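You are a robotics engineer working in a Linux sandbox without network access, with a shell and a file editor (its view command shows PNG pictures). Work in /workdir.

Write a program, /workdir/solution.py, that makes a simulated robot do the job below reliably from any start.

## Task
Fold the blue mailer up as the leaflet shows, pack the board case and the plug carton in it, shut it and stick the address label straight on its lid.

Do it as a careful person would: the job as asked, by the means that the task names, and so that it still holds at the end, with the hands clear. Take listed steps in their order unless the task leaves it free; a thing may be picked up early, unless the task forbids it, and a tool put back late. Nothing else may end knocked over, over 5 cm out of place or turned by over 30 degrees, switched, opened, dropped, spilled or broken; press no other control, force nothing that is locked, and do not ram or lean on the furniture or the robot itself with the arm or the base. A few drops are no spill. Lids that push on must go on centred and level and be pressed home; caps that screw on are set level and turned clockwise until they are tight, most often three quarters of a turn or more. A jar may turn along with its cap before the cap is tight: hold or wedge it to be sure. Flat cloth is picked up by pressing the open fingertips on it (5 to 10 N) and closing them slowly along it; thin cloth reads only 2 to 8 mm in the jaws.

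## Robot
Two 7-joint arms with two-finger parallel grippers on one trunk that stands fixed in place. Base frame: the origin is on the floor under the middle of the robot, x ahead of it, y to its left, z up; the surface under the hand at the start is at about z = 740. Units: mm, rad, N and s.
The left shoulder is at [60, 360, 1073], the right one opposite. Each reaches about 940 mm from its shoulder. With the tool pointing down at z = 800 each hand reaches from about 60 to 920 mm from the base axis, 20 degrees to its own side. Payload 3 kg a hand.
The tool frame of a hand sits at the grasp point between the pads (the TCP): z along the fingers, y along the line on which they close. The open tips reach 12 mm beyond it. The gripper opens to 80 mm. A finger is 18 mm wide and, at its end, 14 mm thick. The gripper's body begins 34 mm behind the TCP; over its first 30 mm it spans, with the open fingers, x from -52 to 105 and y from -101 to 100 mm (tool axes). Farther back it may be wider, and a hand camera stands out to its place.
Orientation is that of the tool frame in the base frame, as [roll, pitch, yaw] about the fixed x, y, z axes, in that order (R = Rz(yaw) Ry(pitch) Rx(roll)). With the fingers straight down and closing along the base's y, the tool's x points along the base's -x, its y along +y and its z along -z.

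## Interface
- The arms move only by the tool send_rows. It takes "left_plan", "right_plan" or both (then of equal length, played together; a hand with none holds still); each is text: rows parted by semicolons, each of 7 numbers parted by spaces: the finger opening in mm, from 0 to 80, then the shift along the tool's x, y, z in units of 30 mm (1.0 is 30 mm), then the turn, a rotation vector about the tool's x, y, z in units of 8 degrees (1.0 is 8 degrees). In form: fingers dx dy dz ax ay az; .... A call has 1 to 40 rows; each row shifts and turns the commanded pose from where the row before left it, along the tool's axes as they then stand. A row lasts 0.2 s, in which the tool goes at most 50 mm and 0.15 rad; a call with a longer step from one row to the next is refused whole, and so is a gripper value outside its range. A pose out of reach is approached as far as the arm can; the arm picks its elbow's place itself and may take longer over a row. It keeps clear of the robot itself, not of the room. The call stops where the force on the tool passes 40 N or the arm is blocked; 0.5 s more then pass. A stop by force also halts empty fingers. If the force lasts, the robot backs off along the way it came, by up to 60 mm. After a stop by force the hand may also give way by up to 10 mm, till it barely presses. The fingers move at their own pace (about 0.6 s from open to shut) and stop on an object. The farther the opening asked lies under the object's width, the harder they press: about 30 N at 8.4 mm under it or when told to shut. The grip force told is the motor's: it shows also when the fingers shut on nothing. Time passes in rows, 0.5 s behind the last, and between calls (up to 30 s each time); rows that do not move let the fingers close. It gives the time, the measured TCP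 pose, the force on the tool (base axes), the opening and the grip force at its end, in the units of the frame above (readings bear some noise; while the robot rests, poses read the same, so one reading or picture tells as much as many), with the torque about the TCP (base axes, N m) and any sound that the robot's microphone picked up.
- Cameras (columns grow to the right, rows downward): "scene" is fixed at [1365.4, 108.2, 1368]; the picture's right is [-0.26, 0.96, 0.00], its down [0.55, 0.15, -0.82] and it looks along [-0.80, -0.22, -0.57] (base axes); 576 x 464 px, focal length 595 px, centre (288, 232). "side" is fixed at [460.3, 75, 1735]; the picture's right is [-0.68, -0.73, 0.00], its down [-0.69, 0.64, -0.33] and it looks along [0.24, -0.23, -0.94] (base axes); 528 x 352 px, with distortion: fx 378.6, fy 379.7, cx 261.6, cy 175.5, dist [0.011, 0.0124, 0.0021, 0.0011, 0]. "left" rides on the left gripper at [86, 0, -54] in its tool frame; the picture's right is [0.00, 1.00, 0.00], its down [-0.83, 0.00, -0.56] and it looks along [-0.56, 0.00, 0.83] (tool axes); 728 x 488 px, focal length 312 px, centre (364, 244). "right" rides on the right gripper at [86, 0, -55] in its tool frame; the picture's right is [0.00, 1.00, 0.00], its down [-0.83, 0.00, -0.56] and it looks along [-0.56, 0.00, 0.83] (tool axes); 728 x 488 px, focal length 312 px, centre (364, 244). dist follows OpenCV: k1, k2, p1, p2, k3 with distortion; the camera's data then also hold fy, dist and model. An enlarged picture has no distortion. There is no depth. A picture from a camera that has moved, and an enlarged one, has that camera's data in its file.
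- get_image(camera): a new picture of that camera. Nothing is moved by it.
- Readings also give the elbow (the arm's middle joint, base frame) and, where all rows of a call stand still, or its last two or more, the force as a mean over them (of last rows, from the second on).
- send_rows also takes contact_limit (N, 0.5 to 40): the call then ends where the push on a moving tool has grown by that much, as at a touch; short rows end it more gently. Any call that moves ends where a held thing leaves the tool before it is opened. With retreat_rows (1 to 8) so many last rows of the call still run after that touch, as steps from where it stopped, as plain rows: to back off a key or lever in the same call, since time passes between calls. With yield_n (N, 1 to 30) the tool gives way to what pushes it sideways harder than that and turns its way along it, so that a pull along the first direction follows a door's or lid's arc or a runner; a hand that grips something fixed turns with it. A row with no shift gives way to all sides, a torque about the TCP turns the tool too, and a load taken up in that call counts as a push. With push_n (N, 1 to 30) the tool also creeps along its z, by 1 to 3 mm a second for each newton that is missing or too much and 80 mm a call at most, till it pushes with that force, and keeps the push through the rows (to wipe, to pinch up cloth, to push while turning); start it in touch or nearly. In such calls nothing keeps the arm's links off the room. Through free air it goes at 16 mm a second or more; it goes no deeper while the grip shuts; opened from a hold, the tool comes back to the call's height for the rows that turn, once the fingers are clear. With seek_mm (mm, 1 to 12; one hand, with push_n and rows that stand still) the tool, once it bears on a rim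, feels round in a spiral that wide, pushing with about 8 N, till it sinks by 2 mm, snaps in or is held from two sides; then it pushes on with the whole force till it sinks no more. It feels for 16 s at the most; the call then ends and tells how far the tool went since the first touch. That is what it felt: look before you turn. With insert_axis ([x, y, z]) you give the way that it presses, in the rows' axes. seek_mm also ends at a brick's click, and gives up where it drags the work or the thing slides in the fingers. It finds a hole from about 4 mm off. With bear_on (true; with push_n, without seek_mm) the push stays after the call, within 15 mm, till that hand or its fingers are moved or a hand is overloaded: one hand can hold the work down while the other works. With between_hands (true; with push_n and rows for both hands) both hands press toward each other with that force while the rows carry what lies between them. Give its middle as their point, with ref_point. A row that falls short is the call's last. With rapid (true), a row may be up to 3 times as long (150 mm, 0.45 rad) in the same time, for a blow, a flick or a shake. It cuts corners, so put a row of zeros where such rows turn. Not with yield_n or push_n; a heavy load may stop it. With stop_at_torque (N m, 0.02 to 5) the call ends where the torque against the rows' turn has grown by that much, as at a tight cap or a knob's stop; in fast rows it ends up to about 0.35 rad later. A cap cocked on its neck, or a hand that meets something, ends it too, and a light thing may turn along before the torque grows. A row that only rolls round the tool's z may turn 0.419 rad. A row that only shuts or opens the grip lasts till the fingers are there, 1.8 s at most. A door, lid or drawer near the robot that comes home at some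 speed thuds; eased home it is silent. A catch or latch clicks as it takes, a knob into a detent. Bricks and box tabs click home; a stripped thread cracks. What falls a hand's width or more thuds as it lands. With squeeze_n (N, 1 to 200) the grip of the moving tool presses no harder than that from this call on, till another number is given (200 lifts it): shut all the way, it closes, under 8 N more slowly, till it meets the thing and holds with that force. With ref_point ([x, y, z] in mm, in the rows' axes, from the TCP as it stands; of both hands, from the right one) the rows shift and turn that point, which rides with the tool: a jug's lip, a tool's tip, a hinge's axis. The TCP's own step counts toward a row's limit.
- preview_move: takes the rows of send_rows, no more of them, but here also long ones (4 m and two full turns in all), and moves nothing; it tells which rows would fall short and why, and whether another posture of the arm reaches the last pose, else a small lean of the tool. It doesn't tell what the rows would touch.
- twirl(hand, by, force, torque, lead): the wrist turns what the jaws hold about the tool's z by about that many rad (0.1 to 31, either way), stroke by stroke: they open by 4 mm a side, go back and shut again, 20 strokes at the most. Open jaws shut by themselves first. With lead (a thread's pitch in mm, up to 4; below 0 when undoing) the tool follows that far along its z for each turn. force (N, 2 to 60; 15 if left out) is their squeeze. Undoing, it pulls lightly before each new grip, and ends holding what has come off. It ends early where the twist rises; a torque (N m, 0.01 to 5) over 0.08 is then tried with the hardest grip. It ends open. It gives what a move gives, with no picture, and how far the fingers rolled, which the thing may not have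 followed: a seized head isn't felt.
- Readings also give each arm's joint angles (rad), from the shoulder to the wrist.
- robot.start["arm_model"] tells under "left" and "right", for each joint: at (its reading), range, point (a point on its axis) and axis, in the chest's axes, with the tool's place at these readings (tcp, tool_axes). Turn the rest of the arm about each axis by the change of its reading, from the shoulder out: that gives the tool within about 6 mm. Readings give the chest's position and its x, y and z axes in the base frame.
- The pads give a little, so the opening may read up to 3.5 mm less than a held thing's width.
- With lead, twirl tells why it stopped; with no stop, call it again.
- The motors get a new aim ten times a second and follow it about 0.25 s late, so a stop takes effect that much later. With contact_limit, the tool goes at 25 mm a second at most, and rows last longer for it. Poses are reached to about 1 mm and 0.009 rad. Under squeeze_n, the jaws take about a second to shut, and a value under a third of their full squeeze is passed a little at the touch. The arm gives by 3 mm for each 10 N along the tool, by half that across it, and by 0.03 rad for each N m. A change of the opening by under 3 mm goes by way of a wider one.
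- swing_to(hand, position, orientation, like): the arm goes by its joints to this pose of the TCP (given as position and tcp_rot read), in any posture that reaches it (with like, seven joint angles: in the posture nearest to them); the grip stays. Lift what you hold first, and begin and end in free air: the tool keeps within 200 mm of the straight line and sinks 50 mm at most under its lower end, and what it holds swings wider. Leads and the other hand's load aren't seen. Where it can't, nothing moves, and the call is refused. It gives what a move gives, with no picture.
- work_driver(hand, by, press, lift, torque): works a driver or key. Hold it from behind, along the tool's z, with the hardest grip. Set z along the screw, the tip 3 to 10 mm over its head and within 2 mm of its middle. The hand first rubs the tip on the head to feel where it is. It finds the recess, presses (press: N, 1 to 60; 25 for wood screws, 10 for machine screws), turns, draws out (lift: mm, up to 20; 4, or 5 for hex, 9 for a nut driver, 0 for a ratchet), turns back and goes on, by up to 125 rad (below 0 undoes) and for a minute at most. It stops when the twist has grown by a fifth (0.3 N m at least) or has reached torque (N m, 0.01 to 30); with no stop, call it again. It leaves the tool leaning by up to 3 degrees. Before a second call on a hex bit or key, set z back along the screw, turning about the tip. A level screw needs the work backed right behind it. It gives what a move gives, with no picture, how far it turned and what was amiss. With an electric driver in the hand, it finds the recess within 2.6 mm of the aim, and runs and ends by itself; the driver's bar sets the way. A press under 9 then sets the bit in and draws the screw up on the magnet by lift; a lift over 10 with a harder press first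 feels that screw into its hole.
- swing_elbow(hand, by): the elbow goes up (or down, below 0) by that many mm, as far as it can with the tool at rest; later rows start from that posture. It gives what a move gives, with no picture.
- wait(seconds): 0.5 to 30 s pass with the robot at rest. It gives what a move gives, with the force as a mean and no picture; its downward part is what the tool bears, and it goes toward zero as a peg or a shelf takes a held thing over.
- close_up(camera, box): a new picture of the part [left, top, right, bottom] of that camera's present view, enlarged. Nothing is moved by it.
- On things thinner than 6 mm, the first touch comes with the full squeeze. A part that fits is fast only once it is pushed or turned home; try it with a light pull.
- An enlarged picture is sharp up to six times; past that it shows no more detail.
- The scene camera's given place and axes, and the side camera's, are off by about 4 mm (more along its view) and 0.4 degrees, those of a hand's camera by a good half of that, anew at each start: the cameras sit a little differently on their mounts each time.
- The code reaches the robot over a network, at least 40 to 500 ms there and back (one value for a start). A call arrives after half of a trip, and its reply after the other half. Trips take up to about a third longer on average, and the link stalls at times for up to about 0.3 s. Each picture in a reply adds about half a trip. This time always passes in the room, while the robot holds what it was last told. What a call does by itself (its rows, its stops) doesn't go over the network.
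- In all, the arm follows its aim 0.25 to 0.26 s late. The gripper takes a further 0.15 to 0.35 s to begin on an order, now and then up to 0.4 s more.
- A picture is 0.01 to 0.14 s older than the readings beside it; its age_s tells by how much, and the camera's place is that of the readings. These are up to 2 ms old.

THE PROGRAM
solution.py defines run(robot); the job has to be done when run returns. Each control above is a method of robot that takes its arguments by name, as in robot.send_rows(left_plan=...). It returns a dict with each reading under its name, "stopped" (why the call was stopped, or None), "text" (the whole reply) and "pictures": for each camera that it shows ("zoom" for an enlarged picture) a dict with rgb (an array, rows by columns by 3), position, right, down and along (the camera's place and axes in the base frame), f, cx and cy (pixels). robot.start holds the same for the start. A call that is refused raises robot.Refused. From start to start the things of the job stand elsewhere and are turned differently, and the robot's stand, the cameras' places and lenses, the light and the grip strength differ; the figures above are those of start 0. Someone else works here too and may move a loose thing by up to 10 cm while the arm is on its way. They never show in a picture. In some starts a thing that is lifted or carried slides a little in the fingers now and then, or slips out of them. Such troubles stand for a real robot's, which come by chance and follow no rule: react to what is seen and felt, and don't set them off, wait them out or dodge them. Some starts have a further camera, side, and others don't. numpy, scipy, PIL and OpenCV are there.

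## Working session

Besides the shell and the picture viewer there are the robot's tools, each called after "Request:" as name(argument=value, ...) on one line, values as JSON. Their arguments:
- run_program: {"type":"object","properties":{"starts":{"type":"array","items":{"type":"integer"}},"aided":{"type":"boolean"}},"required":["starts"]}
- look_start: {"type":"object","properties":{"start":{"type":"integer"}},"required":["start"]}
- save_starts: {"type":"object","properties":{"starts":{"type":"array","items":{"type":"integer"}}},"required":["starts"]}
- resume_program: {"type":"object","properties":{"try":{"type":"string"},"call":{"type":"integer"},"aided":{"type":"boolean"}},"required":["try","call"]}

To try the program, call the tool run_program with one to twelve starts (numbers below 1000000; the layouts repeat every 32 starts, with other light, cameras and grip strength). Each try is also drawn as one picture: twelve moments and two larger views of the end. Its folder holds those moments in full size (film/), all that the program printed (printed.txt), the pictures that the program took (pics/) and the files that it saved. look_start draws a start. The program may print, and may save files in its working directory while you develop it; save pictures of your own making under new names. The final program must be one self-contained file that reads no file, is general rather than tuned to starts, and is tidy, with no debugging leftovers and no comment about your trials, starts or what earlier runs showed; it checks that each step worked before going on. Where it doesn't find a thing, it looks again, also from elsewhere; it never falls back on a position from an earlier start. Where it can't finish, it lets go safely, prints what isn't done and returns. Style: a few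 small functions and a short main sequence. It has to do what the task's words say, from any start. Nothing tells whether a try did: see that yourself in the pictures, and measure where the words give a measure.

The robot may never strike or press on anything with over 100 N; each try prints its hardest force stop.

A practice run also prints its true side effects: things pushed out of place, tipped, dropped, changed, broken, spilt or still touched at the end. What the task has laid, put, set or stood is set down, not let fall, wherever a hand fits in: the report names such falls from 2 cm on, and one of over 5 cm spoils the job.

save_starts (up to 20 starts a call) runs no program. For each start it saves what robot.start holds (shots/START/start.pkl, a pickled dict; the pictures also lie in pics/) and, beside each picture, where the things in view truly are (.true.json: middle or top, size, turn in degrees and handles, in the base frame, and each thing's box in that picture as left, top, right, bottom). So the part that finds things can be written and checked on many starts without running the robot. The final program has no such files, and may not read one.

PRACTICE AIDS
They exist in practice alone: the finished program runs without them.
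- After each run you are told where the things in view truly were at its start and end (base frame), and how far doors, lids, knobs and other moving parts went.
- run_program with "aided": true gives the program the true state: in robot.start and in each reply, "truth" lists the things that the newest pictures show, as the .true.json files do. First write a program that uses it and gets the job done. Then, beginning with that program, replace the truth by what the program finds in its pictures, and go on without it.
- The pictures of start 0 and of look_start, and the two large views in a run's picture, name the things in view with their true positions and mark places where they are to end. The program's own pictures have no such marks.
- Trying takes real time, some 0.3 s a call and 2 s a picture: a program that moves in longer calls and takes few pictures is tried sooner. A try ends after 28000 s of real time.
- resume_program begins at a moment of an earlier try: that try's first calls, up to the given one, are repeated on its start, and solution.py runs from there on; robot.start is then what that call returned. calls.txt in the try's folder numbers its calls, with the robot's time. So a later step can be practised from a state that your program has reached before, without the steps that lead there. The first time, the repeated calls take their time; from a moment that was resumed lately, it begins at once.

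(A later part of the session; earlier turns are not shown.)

```bash
cd /workdir && wc -l dev/core.py dev/eyes.py dev/job.py dev/steps.py && cat dev/core.py
```

```text
  222 dev/core.py
  293 dev/eyes.py
  348 dev/job.py
  332 dev/steps.py
 1195 total
import contextlib
import itertools
import re

import cv2
import numpy as np
from scipy.optimize import least_squares
from scipy.spatial.transform import Rotation

HANDS = ('left', 'right')
SHOULDER = {'left': np.array([60., 360, 1073]), 'right': np.array([60., -360, 1073])}
TABLE = 740.0
TIP = 12.0          # the fingertips reach this far beyond the TCP
FINGER = 14.0       # thickness of a finger
ROWS = 24           # rows sent in one call
UP = np.array([0., 0, 1])
GIVE = np.array([.2, .2, .3])      # mm that an arm gives for each newton


class Trouble(Exception):
    """A step did not work."""


def need(condition, trouble):
    if not condition:
        raise Trouble(trouble)


def vec(*a):
    return np.array(a, float)


def sin(a):
    return np.sin(np.radians(a))


def cos(a):
    return np.cos(np.radians(a))


def wrap(a, period=360):
    return (a + period / 2) % period - period / 2


def bearing(v):
    return np.degrees(np.arctan2(v[1], v[0]))


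def rot(axis, a):
    return Rotation.from_euler(axis, a, degrees=True).as_matrix()


def tool(heading, lean=0, side=0):
    """Fingers down, camera toward heading; the top leans toward the camera and to its right."""
    return rot('z', heading) @ rot('y', lean) @ rot('x', side) @ np.diag([1., -1, -1])


def split(hand, p, R):
    """Heading (in the wrist's range, so that it can be interpolated) and tilt of a tool pose."""
    axis = np.cross([0, 0, 1], -R[:, 2])
    tilt = axis / (np.linalg.norm(axis) + 1e-12) * np.arctan2(np.linalg.norm(axis), -R[2, 2])
    x = Rotation.from_rotvec(-tilt).apply(R[:, 0])
    low = bearing(SHOULDER[hand] - p + 220 * R[:, 2]) % 360 - (225 if hand == 'left' else 135)
    return (bearing(x) - low) % 360 + low, tilt


class Frame:
    """A frame on the table. With side -1 its x is mirrored, so that one routine serves both ends of the box."""

    def __init__(self, origin, yaw, side=1):
        self.o, self.yaw, self.side = vec(*origin), yaw, side
        self.R = rot('z', yaw) * vec(side, 1, 1)

    def mirrored(self, side):
        return Frame(self.o, self.yaw, side)

    def at(self, x, y, yaw):
        return Frame(self.out((x, y, 0)), self.yaw + yaw)

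    def near(self, other, distance, angle):
        return np.linalg.norm(self.o - other.o) < distance and abs(wrap(self.yaw - other.yaw)) < angle

    def tool_out(self, R):
        return self.R @ R * vec(1, self.side, 1)

    def tool_into(self, R):
        return self.R.T @ R * vec(1, self.side, 1)

    def out(self, p):
        return self.o + np.asarray(p, float) @ self.R.T

    def into(self, p):
        return (np.asarray(p, float) - self.o) @ self.R


class Arms:
    """Both arms. A pose is (point midway between the fingertips, orientation, opening) in self.frame."""

    def __init__(self, robot):
        self.robot = robot
        self.frame = Frame((0, 0, 0), 0)
        self.now = robot.start if 'left_position' in robot.start else robot.wait(seconds=0.5)
        self.aim = {h: (*self.measured(h), self.now[h + '_grip_width']) for h in HANDS}
        self.off = {h: np.zeros(3) for h in HANDS}      # how far a free hand came to rest beside its aim
        self.clicks = 0

    def measured(self, hand):
        R = Rotation.from_euler('xyz', self.now[hand + '_tcp_rot']).as_matrix()
        return vec(*self.now[hand + '_position']) + TIP * R[:, 2], R

    def tip(self, hand):
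        return self.frame.into(self.measured(hand)[0])

    def goal(self, hand):
        return self.frame.into(self.aim[hand][0])

    def facing(self, hand):
        return self.frame.tool_into(self.aim[hand][1])

    def force(self, hand):
        return vec(*self.now[hand + '_wrist_force']) @ self.frame.R

    def width(self, hand):
        return self.now[hand + '_grip_width']

    def grips(self, hand, thickness):
        return abs(self.width(hand) - thickness) < 1.5 + .2 * thickness

    def absolute(self, hand, way):
        """The way's poses in the base frame; what a pose leaves out stays as it was."""
        poses = [self.aim[hand]]
        for p, R, g in ((*w, None, None, None)[:3] for w in way):
            p0, R0, g0 = poses[-1]
            poses.append((p0 if p is None else self.frame.out(p), R0 if R is None else self.frame.tool_out(R),
                          g0 if g is None else g))
        return poses[1:]

    def steps(self, hand, way, step, turn):
        out = []
        for (p0, R0, _), (p, R, g) in zip([self.aim[hand]] + way, way):
            (h0, t0), (h1, t1) = split(hand, p0, R0), split(hand, p, R)
            swing = abs(h1 - h0) + np.degrees(np.linalg.norm(t1 - t0))
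            n = int(max(np.linalg.norm(p - p0) / step, swing / turn)) + 1
            for k in np.arange(1, n + 1) / n:
                Q = Rotation.from_rotvec(t0 + k * (t1 - t0)).as_matrix() @ tool(h0 + k * (h1 - h0))
                out.append((p0 + k * (p - p0), Q, g))
        return out

    def plan(self, hand, poses):
        rows, start = [], (self.aim[hand][0] + self.off[hand], *self.aim[hand][1:])
        for (p0, R0, _), (p, R, g) in zip([start] + poses, poses):
            shift = R0.T @ (p - TIP * R[:, 2] - p0 + TIP * R0[:, 2]) / 30
            turn = Rotation.from_matrix(R0.T @ R).as_rotvec(degrees=True) / 8
            rows.append(' '.join(f'{x:.5f}' for x in (np.clip(g, 0, 80), *shift, *turn)))
        return ';'.join(rows)

    def arrive(self, hand, poses):
        self.aim[hand] = poses[-1]
        error = self.measured(hand)[0] - poses[-1][0]
        at_rest = len(poses) > 3 and np.allclose(poses[-4][0], poses[-1][0]) and np.linalg.norm(self.force(hand)) < 1.6
        self.off[hand] = .7 * error * (at_rest and 1.2 < np.linalg.norm(error) < 9)

    def play(self, ways, step, turn, retries, options):
        poses = {h: self.steps(h, way, step, turn) for h, way in ways.items()}
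        n = max(map(len, poses.values()))
        poses = {h: (p + p[-1:] * n)[:n] for h, p in poses.items()}
        for i in range(0, n, ROWS):
            idle = {h: [self.aim[h]] * 3 for h in HANDS if h not in ways}
            rows = {h + '_plan': self.plan(h, p[i:i + ROWS]) for h, p in poses.items()}
            self.now = self.robot.send_rows(**rows, **options)
            self.clicks += self.now['text'].count('click')
            for h, p in poses.items():
                self.arrive(h, p[i:i + ROWS])
            stopped = self.now['stopped']
            short = [h for h in HANDS if stopped or h + ' hand out of reach' in self.now['text']]
            for h in short:
                self.aim[h], self.off[h] = (*self.measured(h), self.aim[h][2]), np.zeros(3)
            row = i + ROWS
            if short and not stopped:
                retries -= .7
                need(retries >= 0, 'a place is out of reach')
            if stopped:
                for h, way in idle.items():
                    if np.linalg.norm(way[0][0] - self.aim[h][0]) > 1.5:
                        self.play({h: way}, 4, turn, retries - 1, {})
                if 'contact_limit' in options and 'limit at 40' not in stopped:
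                    return True
                retries -= .3 if 'left the tool' in stopped else 1
                need(retries >= 0, 'an arm is held up: ' + stopped)
                row, step = i + int((re.findall(r'row (\d+)', stopped) or [1])[0]) - 1, min(step, 10)
            for h in ways:
                self.raise_elbow(h)
            if short and row < n:
                return self.play({h: p[row:] + p[-1:] for h, p in poses.items()}, step, turn, retries, options)
        return False

    def raise_elbow(self, hand):
        """Turning the tool makes the elbow wander sideways; a free hand's elbow is brought back up."""
        p, R = self.aim[hand][:2]
        across = np.cross(p - 222 * R[:, 2] - SHOULDER[hand], UP)
        aside = (self.now[hand + '_elbow'] - SHOULDER[hand]) @ across / np.linalg.norm(across)
        if abs(aside) > 70 and np.linalg.norm(self.force(hand)) < 5 and not 1.5 < self.width(hand) < 13:
            self.now = self.robot.swing_elbow(hand=hand, by=200)
            for h in HANDS if self.now['stopped'] else ():
                self.off[h] = self.measured(h)[0] - self.aim[h][0]

    def move(self, ways, step=40, turn=8, retries=2, **options):
        """Takes each hand through its list of poses; tells whether a touch ended the move.
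        A stop by force slackens both arms, so the idle hand takes up its hold again before the move goes on."""
        return self.play({h: self.absolute(h, way) for h, way in ways.items()}, step, turn, retries, options)

    def go(self, hand, *way, **options):
        return self.move({hand: way}, **options)

    def bear(self, hand, force, axes=(1, 1, 1), tries=4, tolerance=2.0):
        """Shifts the hand's aim until it feels that force along the given axes."""
        for _ in range(tries):
            excess = (self.force(hand) - force) * axes
            if np.linalg.norm(excess) < tolerance:
                return True
            self.go(hand, (self.goal(hand) + excess * GIVE,), (), ())
        return False
```

```bash
cd /workdir && cat dev/job.py
```

```text
HINGE_X, HINGE_Y, HINGE_Z = 93.3, 56.3, 1.5
LID = 60.3          # height of the shut lid
CARRY = 92          # height of the fingertips with an item that is to pass over the walls
STILL = ((),) * 3
OUTWARD = {'left': 1, 'right': -1}


def stand(arms, hand):
    """Lowers the fingertips until they just touch the table, or to its level where they are past its edge."""
    x, y, _ = arms.goal(hand)
    for z in (.5, -.3, -1.1, -1.9):
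        arms.go(hand, ((x, y, z),), *STILL, step=3)
        if arms.force(hand)[2] > 1.6:
            return arms.go(hand, ((x, y, z + (arms.force(hand)[2] - .5) * GIVE[2]),))
    arms.go(hand, ((x, y, z + .8 - arms.tip(hand)[2]),))


def press(arms, hand, height, force):
    arms.go(hand, ((*arms.goal(hand)[:2], height - 1 - force * GIVE[2]),), *STILL, step=4)
    arms.bear(hand, force * UP, axes=(.6, .6, 1), tolerance=3)


def nudge(arms, hand, out, push):
    """Creeps inward until an edge pushes back, apart from the drag of the table under the fingertips."""
    for _ in range(10):
        f = arms.force(hand)
        missing = push + np.clip(f[2], 0, 4) - f @ out
        if missing < 1:
            return True
        arms.go(hand, (arms.goal(hand) - .5 * missing * out + max(0, f[2] - 1.5) * GIVE * UP,), (), ())
    return False


def lift_edge(arms, hand, out, radius, push, angle, lean=0.0):
    """Raises a flat panel by rubbing its edge upward. The hand stands on the table 5 mm outside the edge.
    The first stroke only leaves the edge standing clear of the table; the second takes it higher up the finger."""
    foot, R = arms.goal(hand), arms.facing(hand)

    def arc(rest, a, slack=0.0):
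        tip = Rotation.from_rotvec(np.cross(UP, out) * lean * max(0, a - 15), degrees=True).as_matrix()
        turn = radius * ((cos(a) - cos(rest)) * out + (sin(a) - sin(rest)) * UP)
        return corner + turn + FINGER * tip @ out + slack * out, tip @ R
    for rest, top in ((0, 29), (4, angle)):
        arms.go(hand, (foot - 6 * out,), *STILL, step=3)
        need(nudge(arms, hand, out, push), 'the finger does not feel the edge')
        corner = arms.goal(hand) - FINGER * out
        arms.go(hand, *[arc(rest, a) for a in np.linspace(rest, top, int(top / 4))], step=12)
        if not rest:
            arms.go(hand, *[arc(0, 29 - 3 * k, k) for k in range(1, 8)], (foot + 3 * UP + 3 * out, R), (foot,), step=12)


def crease_back(arms, holder, worker):
    """The holder keeps the back wall down while the worker lifts the blank's front, which then stays in the air."""
    arms.move({worker: [((55, 134, 8),), *STILL], holder: [((-20, -74, 12),), *STILL]})
    stand(arms, worker)
    press(arms, holder, 5.5, 14)
    lift_edge(arms, worker, vec(0, 1, 0), 170.8, 5, 84, lean=.4)
    arms.go(worker, ((55, 60, 150),), ((55, 140, 120),), ((55, 150, 60), tool(180, -10, 34)))


def raise_front(arms, holder, worker, gap):
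    """The worker goes under the front wall's edge, at the height gap, and swings it over while the holder presses the floor down."""
    def finger(y, z):
        return vec(54, y, z) + FINGER * vec(0, cos(34), -sin(34)), tool(180, -10, 34)

    def behind(a):
        r = np.interp(a, (45, 110, 150), (52, 45, 43))
        return finger(HINGE_Y + r * cos(a), HINGE_Z + r * sin(a))
    arms.move({holder: [((-20, -80, 30),), ((-5, -80, 100), tool(-90, 14), 76), ((-5, 8, 100),), ((-5, 8, 56),)],
               worker: [finger(130, gap + 2), finger(92, gap)]}, step=20)
    arms.move({holder: [((-5, 10, 26),), ((-5, 12, 10),), *STILL], worker: [finger(92, 42), behind(44)]}, step=4)
    press(arms, holder, 4.5, 18)
    arms.go(worker, *[behind(a) for a in range(50, 96, 5)], (), behind(70), behind(44), step=6)
    arms.go(holder, ((-5, 12, 12),), ((-5, -32, 12), tool(-90, 8)), *STILL, step=10)
    press(arms, holder, 4, 20)
    arms.go(worker, *[behind(a) for a in range(50, 156, 5)], *STILL, step=6)
    arms.robot.wait(seconds=20)
    arms.go(worker, *[behind(a) for a in range(140, 59, -10)], ((54, 125, 90),))
    arms.go(holder, ((-5, -28, 30), tool(-90)), ((-5, -28, 200),), ((0, -200, 260),))


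def pinch_front(arms, hand, x, lean, z):
    R = tool(180, lean)
    arms.go(hand, ((x - 66 * sin(lean), 68, z + 66), R, 46), ((x, 66, z),), *STILL)
    arms.go(hand, ((x, HINGE_Y, z), R, 0), *STILL)
    need(arms.grips(hand, 3.5), 'the front wall is not between the fingers')


def let_go(arms, hand, facing=None):
    """Opens the fingers, takes the palm forward from the lid, and draws back along the tool."""
    p, R = arms.goal(hand) + (0, 11, 0), arms.facing(hand) if facing is None else facing
    arms.go(hand, (None, None, 46), *STILL, *STILL, (p, R), (p - 70 * R[:, 2],))


def raise_back(arms, holder, worker, start):
    """The holder presses on a side panel while the worker swings the lid, and with it the back wall, forward."""
    def behind(a):
        R = tool(-90, np.interp(a, (40, 90, 125, 160), (0, 42, 42, 22)))
        r = np.interp(a, (40, 90, 125, 150), (219, 194, 74, 66))
        touch = vec(-5, -HINGE_Y - r * cos(a), HINGE_Z + r * sin(a))
        return touch + 10 * R[:, 0] + np.interp(a, (40, 90), (26, 0)) * R[:, 2], R
    tilt = np.interp(radius(holder, arms.frame.out((-196, 28, 0))), (480, 550), (10, 22))
    arms.move({holder: [((-196, 48, 150), tool(188, 3, tilt), 0), ((-196, 28, 16),), *STILL],
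               worker: [((-5, -266, 200), tool(-90), 0), (behind(start - 3)[0] - (0, 6, 0), behind(start - 3)[1])]})
    press(arms, holder, 4 + tilt / 5, 18)
    arms.go(worker, *[behind(a) for a in np.linspace(start - 3, 90, 12)], step=20)
    arms.go(worker, *[behind(a) for a in np.linspace(92, 125, 8)], step=20)
    arms.go(worker, *[behind(a) for a in range(128, 150, 3)], *STILL)
    for a in (152, 155, 158, 161, 164):
        arms.go(worker, behind(a), *STILL)
        if arms.force(worker)[2] > 25:
            break
    arms.robot.wait(seconds=25)
    arms.go(worker, *[behind(a) for a in np.linspace(150, 110, 6)], ((-5, -140, 150),), ((-5, -200, 270), tool(-90)), step=25)
    arms.go(holder, ((-196, 32, 60),), ((-170, 70, 120), tool(180)))


def slide(arms, hand, *targets):
    """Slides the box, held by a wall, through the target frames."""
    p, R = arms.goal(hand), arms.facing(hand)
    for target in targets:
        start, end = arms.frame, target.mirrored(arms.frame.side)
        frames = [Frame(start.o + k * (end.o - start.o), start.yaw + k * (end.yaw - start.yaw), end.side)
                  for k in np.linspace(0, 1, 10)]
        arms.frame = end
        arms.go(hand, *[(end.into(f.out(p)), end.tool_into(f.tool_out(R))) for f in frames], *STILL, step=15, turn=5)


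def fold_ears(arms, hand):
    back = [((125, -34, 30), tool(-5, 31, -7), 78), ((125, -17, 33), tool(5, 35, 0), 78), ((116, -9, 35), tool(25, 31, 5), 68),
            ((102, -2, 35), tool(41, 26, 14), 59), ((83, 2, 32), tool(57, 22, 21), 52),
            ((60, -2, 31), tool(73, 23, 23), 48), ((44, -11, 31), tool(84, 24, 24), 48),
            ((31, -25, 30), tool(94, 25, 25), 48)]
    arms.go(hand, ((190, -100, 150), tool(0, 33, -12), 0), ((170, -114, 50),), ((118, -114, 40),), *STILL, step=25)
    arms.go(hand, (None, None, 80), *STILL, ((118, -102, 40),), *STILL, step=5)
    arms.go(hand, ((170, -110, 46),), ((185, -70, 90),), ((170, -36, 50), *back[0][1:]), ((155, -36, 34),), *STILL, step=20)
    arms.go(hand, back[0], *STILL, step=10)
    for b in back[1:]:
        arms.go(hand, b, (), (), step=8, turn=5)
    arms.robot.wait(seconds=4)
    arms.go(hand, *back[-2:3:-1], ((105, 0, 45),), ((135, 10, 110),), ((165, 85, 90), tool(90, 20), 80), step=15)

    def front(a):
        return vec(90 + 47 + 36 * cos(a), HINGE_Y - 36 * sin(a), 30),
    arms.go(hand, front(-60), *STILL)
    arms.go(hand, *[front(a) for a in range(-40, 121, 10)], *STILL, step=5)
    arms.robot.wait(seconds=4)
    arms.go(hand, *[front(a) for a in range(110, 20, -15)], ((175, 30, 90),), ((185, 40, 130), tool(50, 10)), *STILL)


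def raise_side(arms, holder, worker):
    """The holder tips the box, so that the worker gets a finger under the side panel's edge and swings it up."""
    def corner(x, z, side, lean=0, g=0):
        R = tool(90, lean, side)
        return vec(x, 6, z) + (FINGER + g / 2) * R[:, 1], R, g
    p, R = arms.goal(holder), arms.facing(holder)
    pivot, tip = vec(-110, 0, 0), rot('y', -9)
    arms.move({holder: [(pivot + tip @ (arms.tip(holder) - pivot), tip @ R)]}, turn=3)
    arms.move({worker: [corner(222, 110, 22), corner(220, 28, 22), *STILL]})
    arms.go(worker, corner(204, 28, 22), *STILL, step=5)
    arms.move({holder: [(p, R)], worker: [corner(195, 28, 22)]}, step=3, turn=3)
    arms.go(worker, corner(184, 46, 24), corner(171, 60, 26), corner(158, 70, 26), *STILL, step=6)
    arms.go(worker, corner(136, 80, 26), corner(115, 85, 25), corner(93, 88, 22), *STILL, step=6)
    arms.go(worker, corner(72, 95, 18, 10, 35), corner(52, 88, 15, 15, 70), *STILL, step=5)
    arms.go(worker, corner(42, 76, 14, 20, 70), corner(38, 66, 12, 23, 70), *STILL, step=5)


def straddle(arms, hand):
    arms.go(hand, ((88, 6, 47), tool(90, 23, 8)), *STILL, step=4)
    for x, z, side, g in ((77, 47, 4, 46), (80, 39, 0, 37), (83, 34, 0, 28)):
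        arms.go(hand, ((x, 6, z), tool(90, 23, side), g), *STILL, step=4)


def lock_side(arms, hand):
    """Pinches the double wall together, rocking it so that the tabs pass over the floor, and presses them home."""
    arms.clicks = 0
    for x, side, g in ((84, -6, 24), (86, -6, 17), (87, 0, 14), (88, 6, 11), (89, 12, 6), (90, 0, 6),
                       (90, 0, 0), (91, -5, 0), (90, 10, 0), (91, 0, 0)):
        if g or arms.clicks < 2:
            arms.go(hand, ((x, 6, 33), tool(90, 23, side), g), *STILL, step=4, turn=3)
    arms.go(hand, (None, None, 40), *STILL, ((90, 34, 100),), (None, None, 0), *STILL, ((86, 6, 72),), *STILL)
    for z in range(66, 50, -2):
        arms.go(hand, ((86, 6, z),), *STILL)
        if arms.force(hand)[2] > 15:
            break
    arms.go(hand, ((86, 20, 110),), ((170, 50, 150), tool(60, 20), 60), *STILL)


def pinch_side(arms, hand):
    arms.go(hand, ((89, 40, 110), tool(90, 16), 40), ((89, 20, 42),), *STILL)
    arms.go(hand, (None, None, 0), *STILL)
    need(arms.grips(hand, 10), 'the side wall is not between the fingers')


def radius(hand, p):
    return np.linalg.norm((p - SHOULDER[hand])[:2])


def reaching(hand, p, z, tilt):
    """Pose with the closed fingers' lowest corner over a far point; the tool leans toward the shoulder no more than it must."""
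    heading, r = bearing(p - SHOULDER[hand]), radius(hand, p)
    R = tool(heading, -np.interp(r, (770, 800, 840, 880, 905), (8, 12, 25, 38, 46)), tilt)
    touch = vec(*p[:2], z) - np.interp(r, (870, 905), (8, 14)) * vec(cos(heading), sin(heading), 0)
    return touch + R[:, :2] @ (vec(6, 11) * np.clip(10 * R[2, :2], -1, 1)), R, 0


def draw_nearer(arms, hand, spot, end, tilt):
    """Presses on an item and drags it, as long as the finger stays on top of it."""
    arms.go(hand, reaching(hand, spot, 28, tilt), *STILL)
    z = 15
    for k, p in enumerate(np.linspace(spot, end, 2 + int(np.linalg.norm(end - spot) / 45))):
        arms.go(hand, reaching(hand, p, z, tilt), *STILL, step=10 if k else 4)
        arms.bear(hand, 6 * UP, axes=UP, tolerance=1.5)
        z += arms.goal(hand)[2] - reaching(hand, p, z, tilt)[0][2]
        if arms.force(hand)[2] < 2:
            break
    arms.go(hand, reaching(hand, p, 110, tilt), *STILL)


def above(hand, item, z):
    """Pose from which the jaws close across an item, with the camera on the shoulder's side."""
    back = bearing(SHOULDER[hand] - item.o)
    heading = back + wrap(item.yaw - back, 180)
    return vec(item.o[0] + 7 * cos(heading), item.o[1] + 7 * sin(heading), z), tool(heading, 4), 80


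def take(arms, hand, item):
    arms.go(hand, above(hand, item, 30), *STILL)
    arms.go(hand, above(hand, item, 6), *STILL, step=8)
    arms.go(hand, (None, None, 0), *STILL)
    arms.go(hand, above(hand, item, CARRY)[:2], *STILL, step=20)


def put_in(arms, hand, x, width):
    arms.go(hand, ((x, 10, CARRY),), ((x, 6, 80),), *STILL, step=30)
    for z in (26, *range(20, 8, -2)):
        if arms.grips(hand, width) and arms.force(hand)[2] < 3:
            arms.go(hand, ((x, 6, z),), *STILL, step=10)
    arms.go(hand, (None, None, width + 9), *STILL)
    arms.go(hand, ((x, 12, 75),), ((x, 16, 100), None, 80), *STILL)


def fold_wing(arms, hand):
    """With the hand level, the front finger swings the wing round, and the jaws then pinch it flat on the lid."""
    def front_finger(a, g):
        r, corner = (np.interp(a, (0, 90), (38, 44)), FINGER) if a <= 90 else (30, 0)
        return vec(85 + r * cos(a) + 1.5 * sin(a), -54 + r * sin(a) - 1.5 * cos(a) - corner - g / 2, 118), tool(0, 70), g
    arms.go(hand, ((215, -60, 150), tool(0, 35), 36), ((175, -110, 145), tool(0, 50)), ((150, -108, 128), tool(0, 70)), front_finger(-20, 36), *STILL)
    arms.go(hand, *[front_finger(a, 36) for a in range(-10, 91, 10)], *STILL, step=6)
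    for a, g in ((105, 35), (120, 31), (135, 26), (150, 20), (165, 13)):
        arms.go(hand, front_finger(a, g), *STILL, step=5)
    arms.go(hand, ((55, -52, 118), None, 0), *STILL)
    arms.robot.wait(seconds=10)
    arms.go(hand, front_finger(130, 34), *STILL, front_finger(100, 40), ((130, -45, 125),), ((165, -40, 135), tool(0, 60)), ((215, -20, 150), tool(0, 30)), step=15)


def flap_point(lid, flap, r):
    """A point on the tuck flap's outer face, r from its crease, and that face's normal."""
    a = lid + flap
    normal = vec(0, -cos(a), sin(a))
    return vec(-28, -55.3 + 109 * sin(lid) + r * sin(a), 61.2 + 109 * cos(lid) + r * cos(a)) + 1.5 * normal, normal


def on_flap(lid, flap, r, lean=14, side=-12):
    """Pose in which the closed fingertips' rounded edge bears on the tuck flap."""
    (touch, normal), R = flap_point(lid, flap, r), tool(90, lean, side)
    return touch + 4 * normal - 5 * np.sign(normal @ -R[:, 0]) * R[:, 0] + 4 * R[:, 2], R, 0


def under_flap(lid, flap, lean):
    """Pose in which the flap's free edge rests against the side of the closed fingers."""
    R = tool(90, lean, -12)
    return flap_point(lid, flap, 50)[0] + 9 * R[:, 0] + 10 * R[:, 2], R, 0


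def hold_wall_down(arms, holder):
    arms.go(holder, ((150, 0, 120), tool(0, 38), 70), ((95, 0, 72),), *STILL)
    press(arms, holder, 61, 26)


def swing_lid(arms, hand, start):
    arms.go(hand, ((-150, -60, 260), tool(90, 0, -25), 0), ((-30, -95, 250),), on_flap(start - 8, 0, 36, 0, -25), *STILL)
    arms.go(hand, *[on_flap(a, 0, 38, 0, -25) for a in np.arange(start, 79, 6)], on_flap(82, 0, 42, 12), *STILL, step=15)


def crease_flap(arms, hand):
    """Bends the flap down over the front wall, then pushes its free edge up and in."""
    arms.go(hand, *[on_flap(88, a, 42, 12) for a in (0, 12, 24, 36, 46)], *STILL, step=4)
    for clear in range(1, 12, 2):
        p, R, _ = under_flap(87, 52, 11)
        arms.go(hand, (p + (0, clear, 0), R), *STILL, step=4)
        if arms.force(hand)[2] < 7:
            break
    for lid, flap, lean in ((80, 70, 12), (70, 86, 14), (62, 92, 16), (56, 98, 18), (50, 112, 20), (46, 124, 22)):
        arms.go(hand, under_flap(lid, flap, lean), *STILL, step=5)
    arms.robot.wait(seconds=6)
    arms.go(hand, under_flap(51, 100, 18), under_flap(53, 80, 14), under_flap(53, 60, 14), ((-28, 105, 115),), ((-40, 80, 140),), *STILL, step=8)


def tuck_flap(arms, hand, more):
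    """Bends the flap in and draws the lid down by it, until its edge is behind the front wall."""
    for lid, flap in ((53, 55), (54, 75), (54, 90), (54, 105), (54, 120), (60, 122), (66, 121), (69, 117), (71, 112)):
        arms.go(hand, on_flap(lid, flap + more * (flap > 115), 29), *STILL, step=5)
    arms.go(hand, ((-28, 100, 70),), ((-28, 105, 115),), ((-40, 80, 140),), *STILL, step=10)


def press_lid(arms, holder, worker):
    arms.go(holder, ((110, 0, 90),), ((230, -20, 150),))
    arms.go(worker, ((0, 26, 140), tool(90, 4)), ((0, 26, 100),), *STILL, step=15)
    for z in (80, 68, 62, 59, 57, 55):
        arms.go(worker, ((0, 34, z),), *STILL, step=5)
        if arms.force(worker)[2] > 12:
            break
    arms.go(worker, ((0, 40, 140),), ((-200, 40, 150), tool(150), 80), *STILL)


def peel_label(arms, hand):
    """Pinches the label's overhanging end and lifts it off the feeder."""
    arms.go(hand, ((0, 62, 96), None, 26), ((0, 56, 80),), *STILL)
    arms.go(hand, ((0, 42, 77),), ((0, 30, 77),), *STILL, step=8)
    arms.go(hand, ((0, 30, 79), None, 14), *STILL, ((0, 30, 84), None, 0), *STILL)
    arms.go(hand, ((0, 27, 100),), ((0, 22, 120),), ((0, 16, 140),), ((0, 16, 165),), step=6)


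def lay_label(arms, holder, worker, x):
    """Lays the label down from its far end on; the worker holds it while the holder's finger slips out from under it."""
    def held(a):
        return (x, -43 + 71 * cos(a), LID + 71 * sin(a)), tool(180, 0, 50)
    arms.go(holder, (vec(0, 0, 40) + held(45)[0], held(45)[1]), *STILL)
    arms.go(holder, held(45), *STILL, step=5)
    arms.go(holder, *[held(a) for a in (38, 31, 24, 17, 11)], *STILL, step=3)
    arms.go(worker, ((x + 170, -70, 130), tool(-40, 36), 0), ((x + 45, -50, 95), tool(-55, 40)), ((x + 8, -26, LID + 14),), *STILL)
    press(arms, worker, LID + 4, 6)
    p, R = arms.goal(holder), arms.facing(holder)
    arms.go(holder, (p - 6 * R[:, 1], R, 12), *STILL)
    arms.go(holder, (p - 6 * R[:, 1] + vec(0, 45, 0),), *STILL, step=4)
    arms.go(holder, ((x - 20, 80, 120),), ((-150, 40, 140), tool(150, -12, 40)), ((-210, -20, 150), tool(150)), ((-230, -20, 150), tool(170, 20)), turn=6)


def rub_label(arms, hand, x):
    arms.go(hand, (arms.goal(hand) + 15 * UP,), ((x, -32, LID + 12), tool(-90)))
    for y in (-32, -16, 0, 16, 32):
        for g in (0, 32):
            arms.go(hand, ((x, y, LID + 7), None, g), (), ((x, y, LID + 2),), ((x, y, LID - 2.5),), *STILL)
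            arms.go(hand, ((x, y, LID + 7),))
    arms.go(hand, ((x, 20, 130),), ((170, 20, 160), tool(0, 0), 80), *STILL)
```

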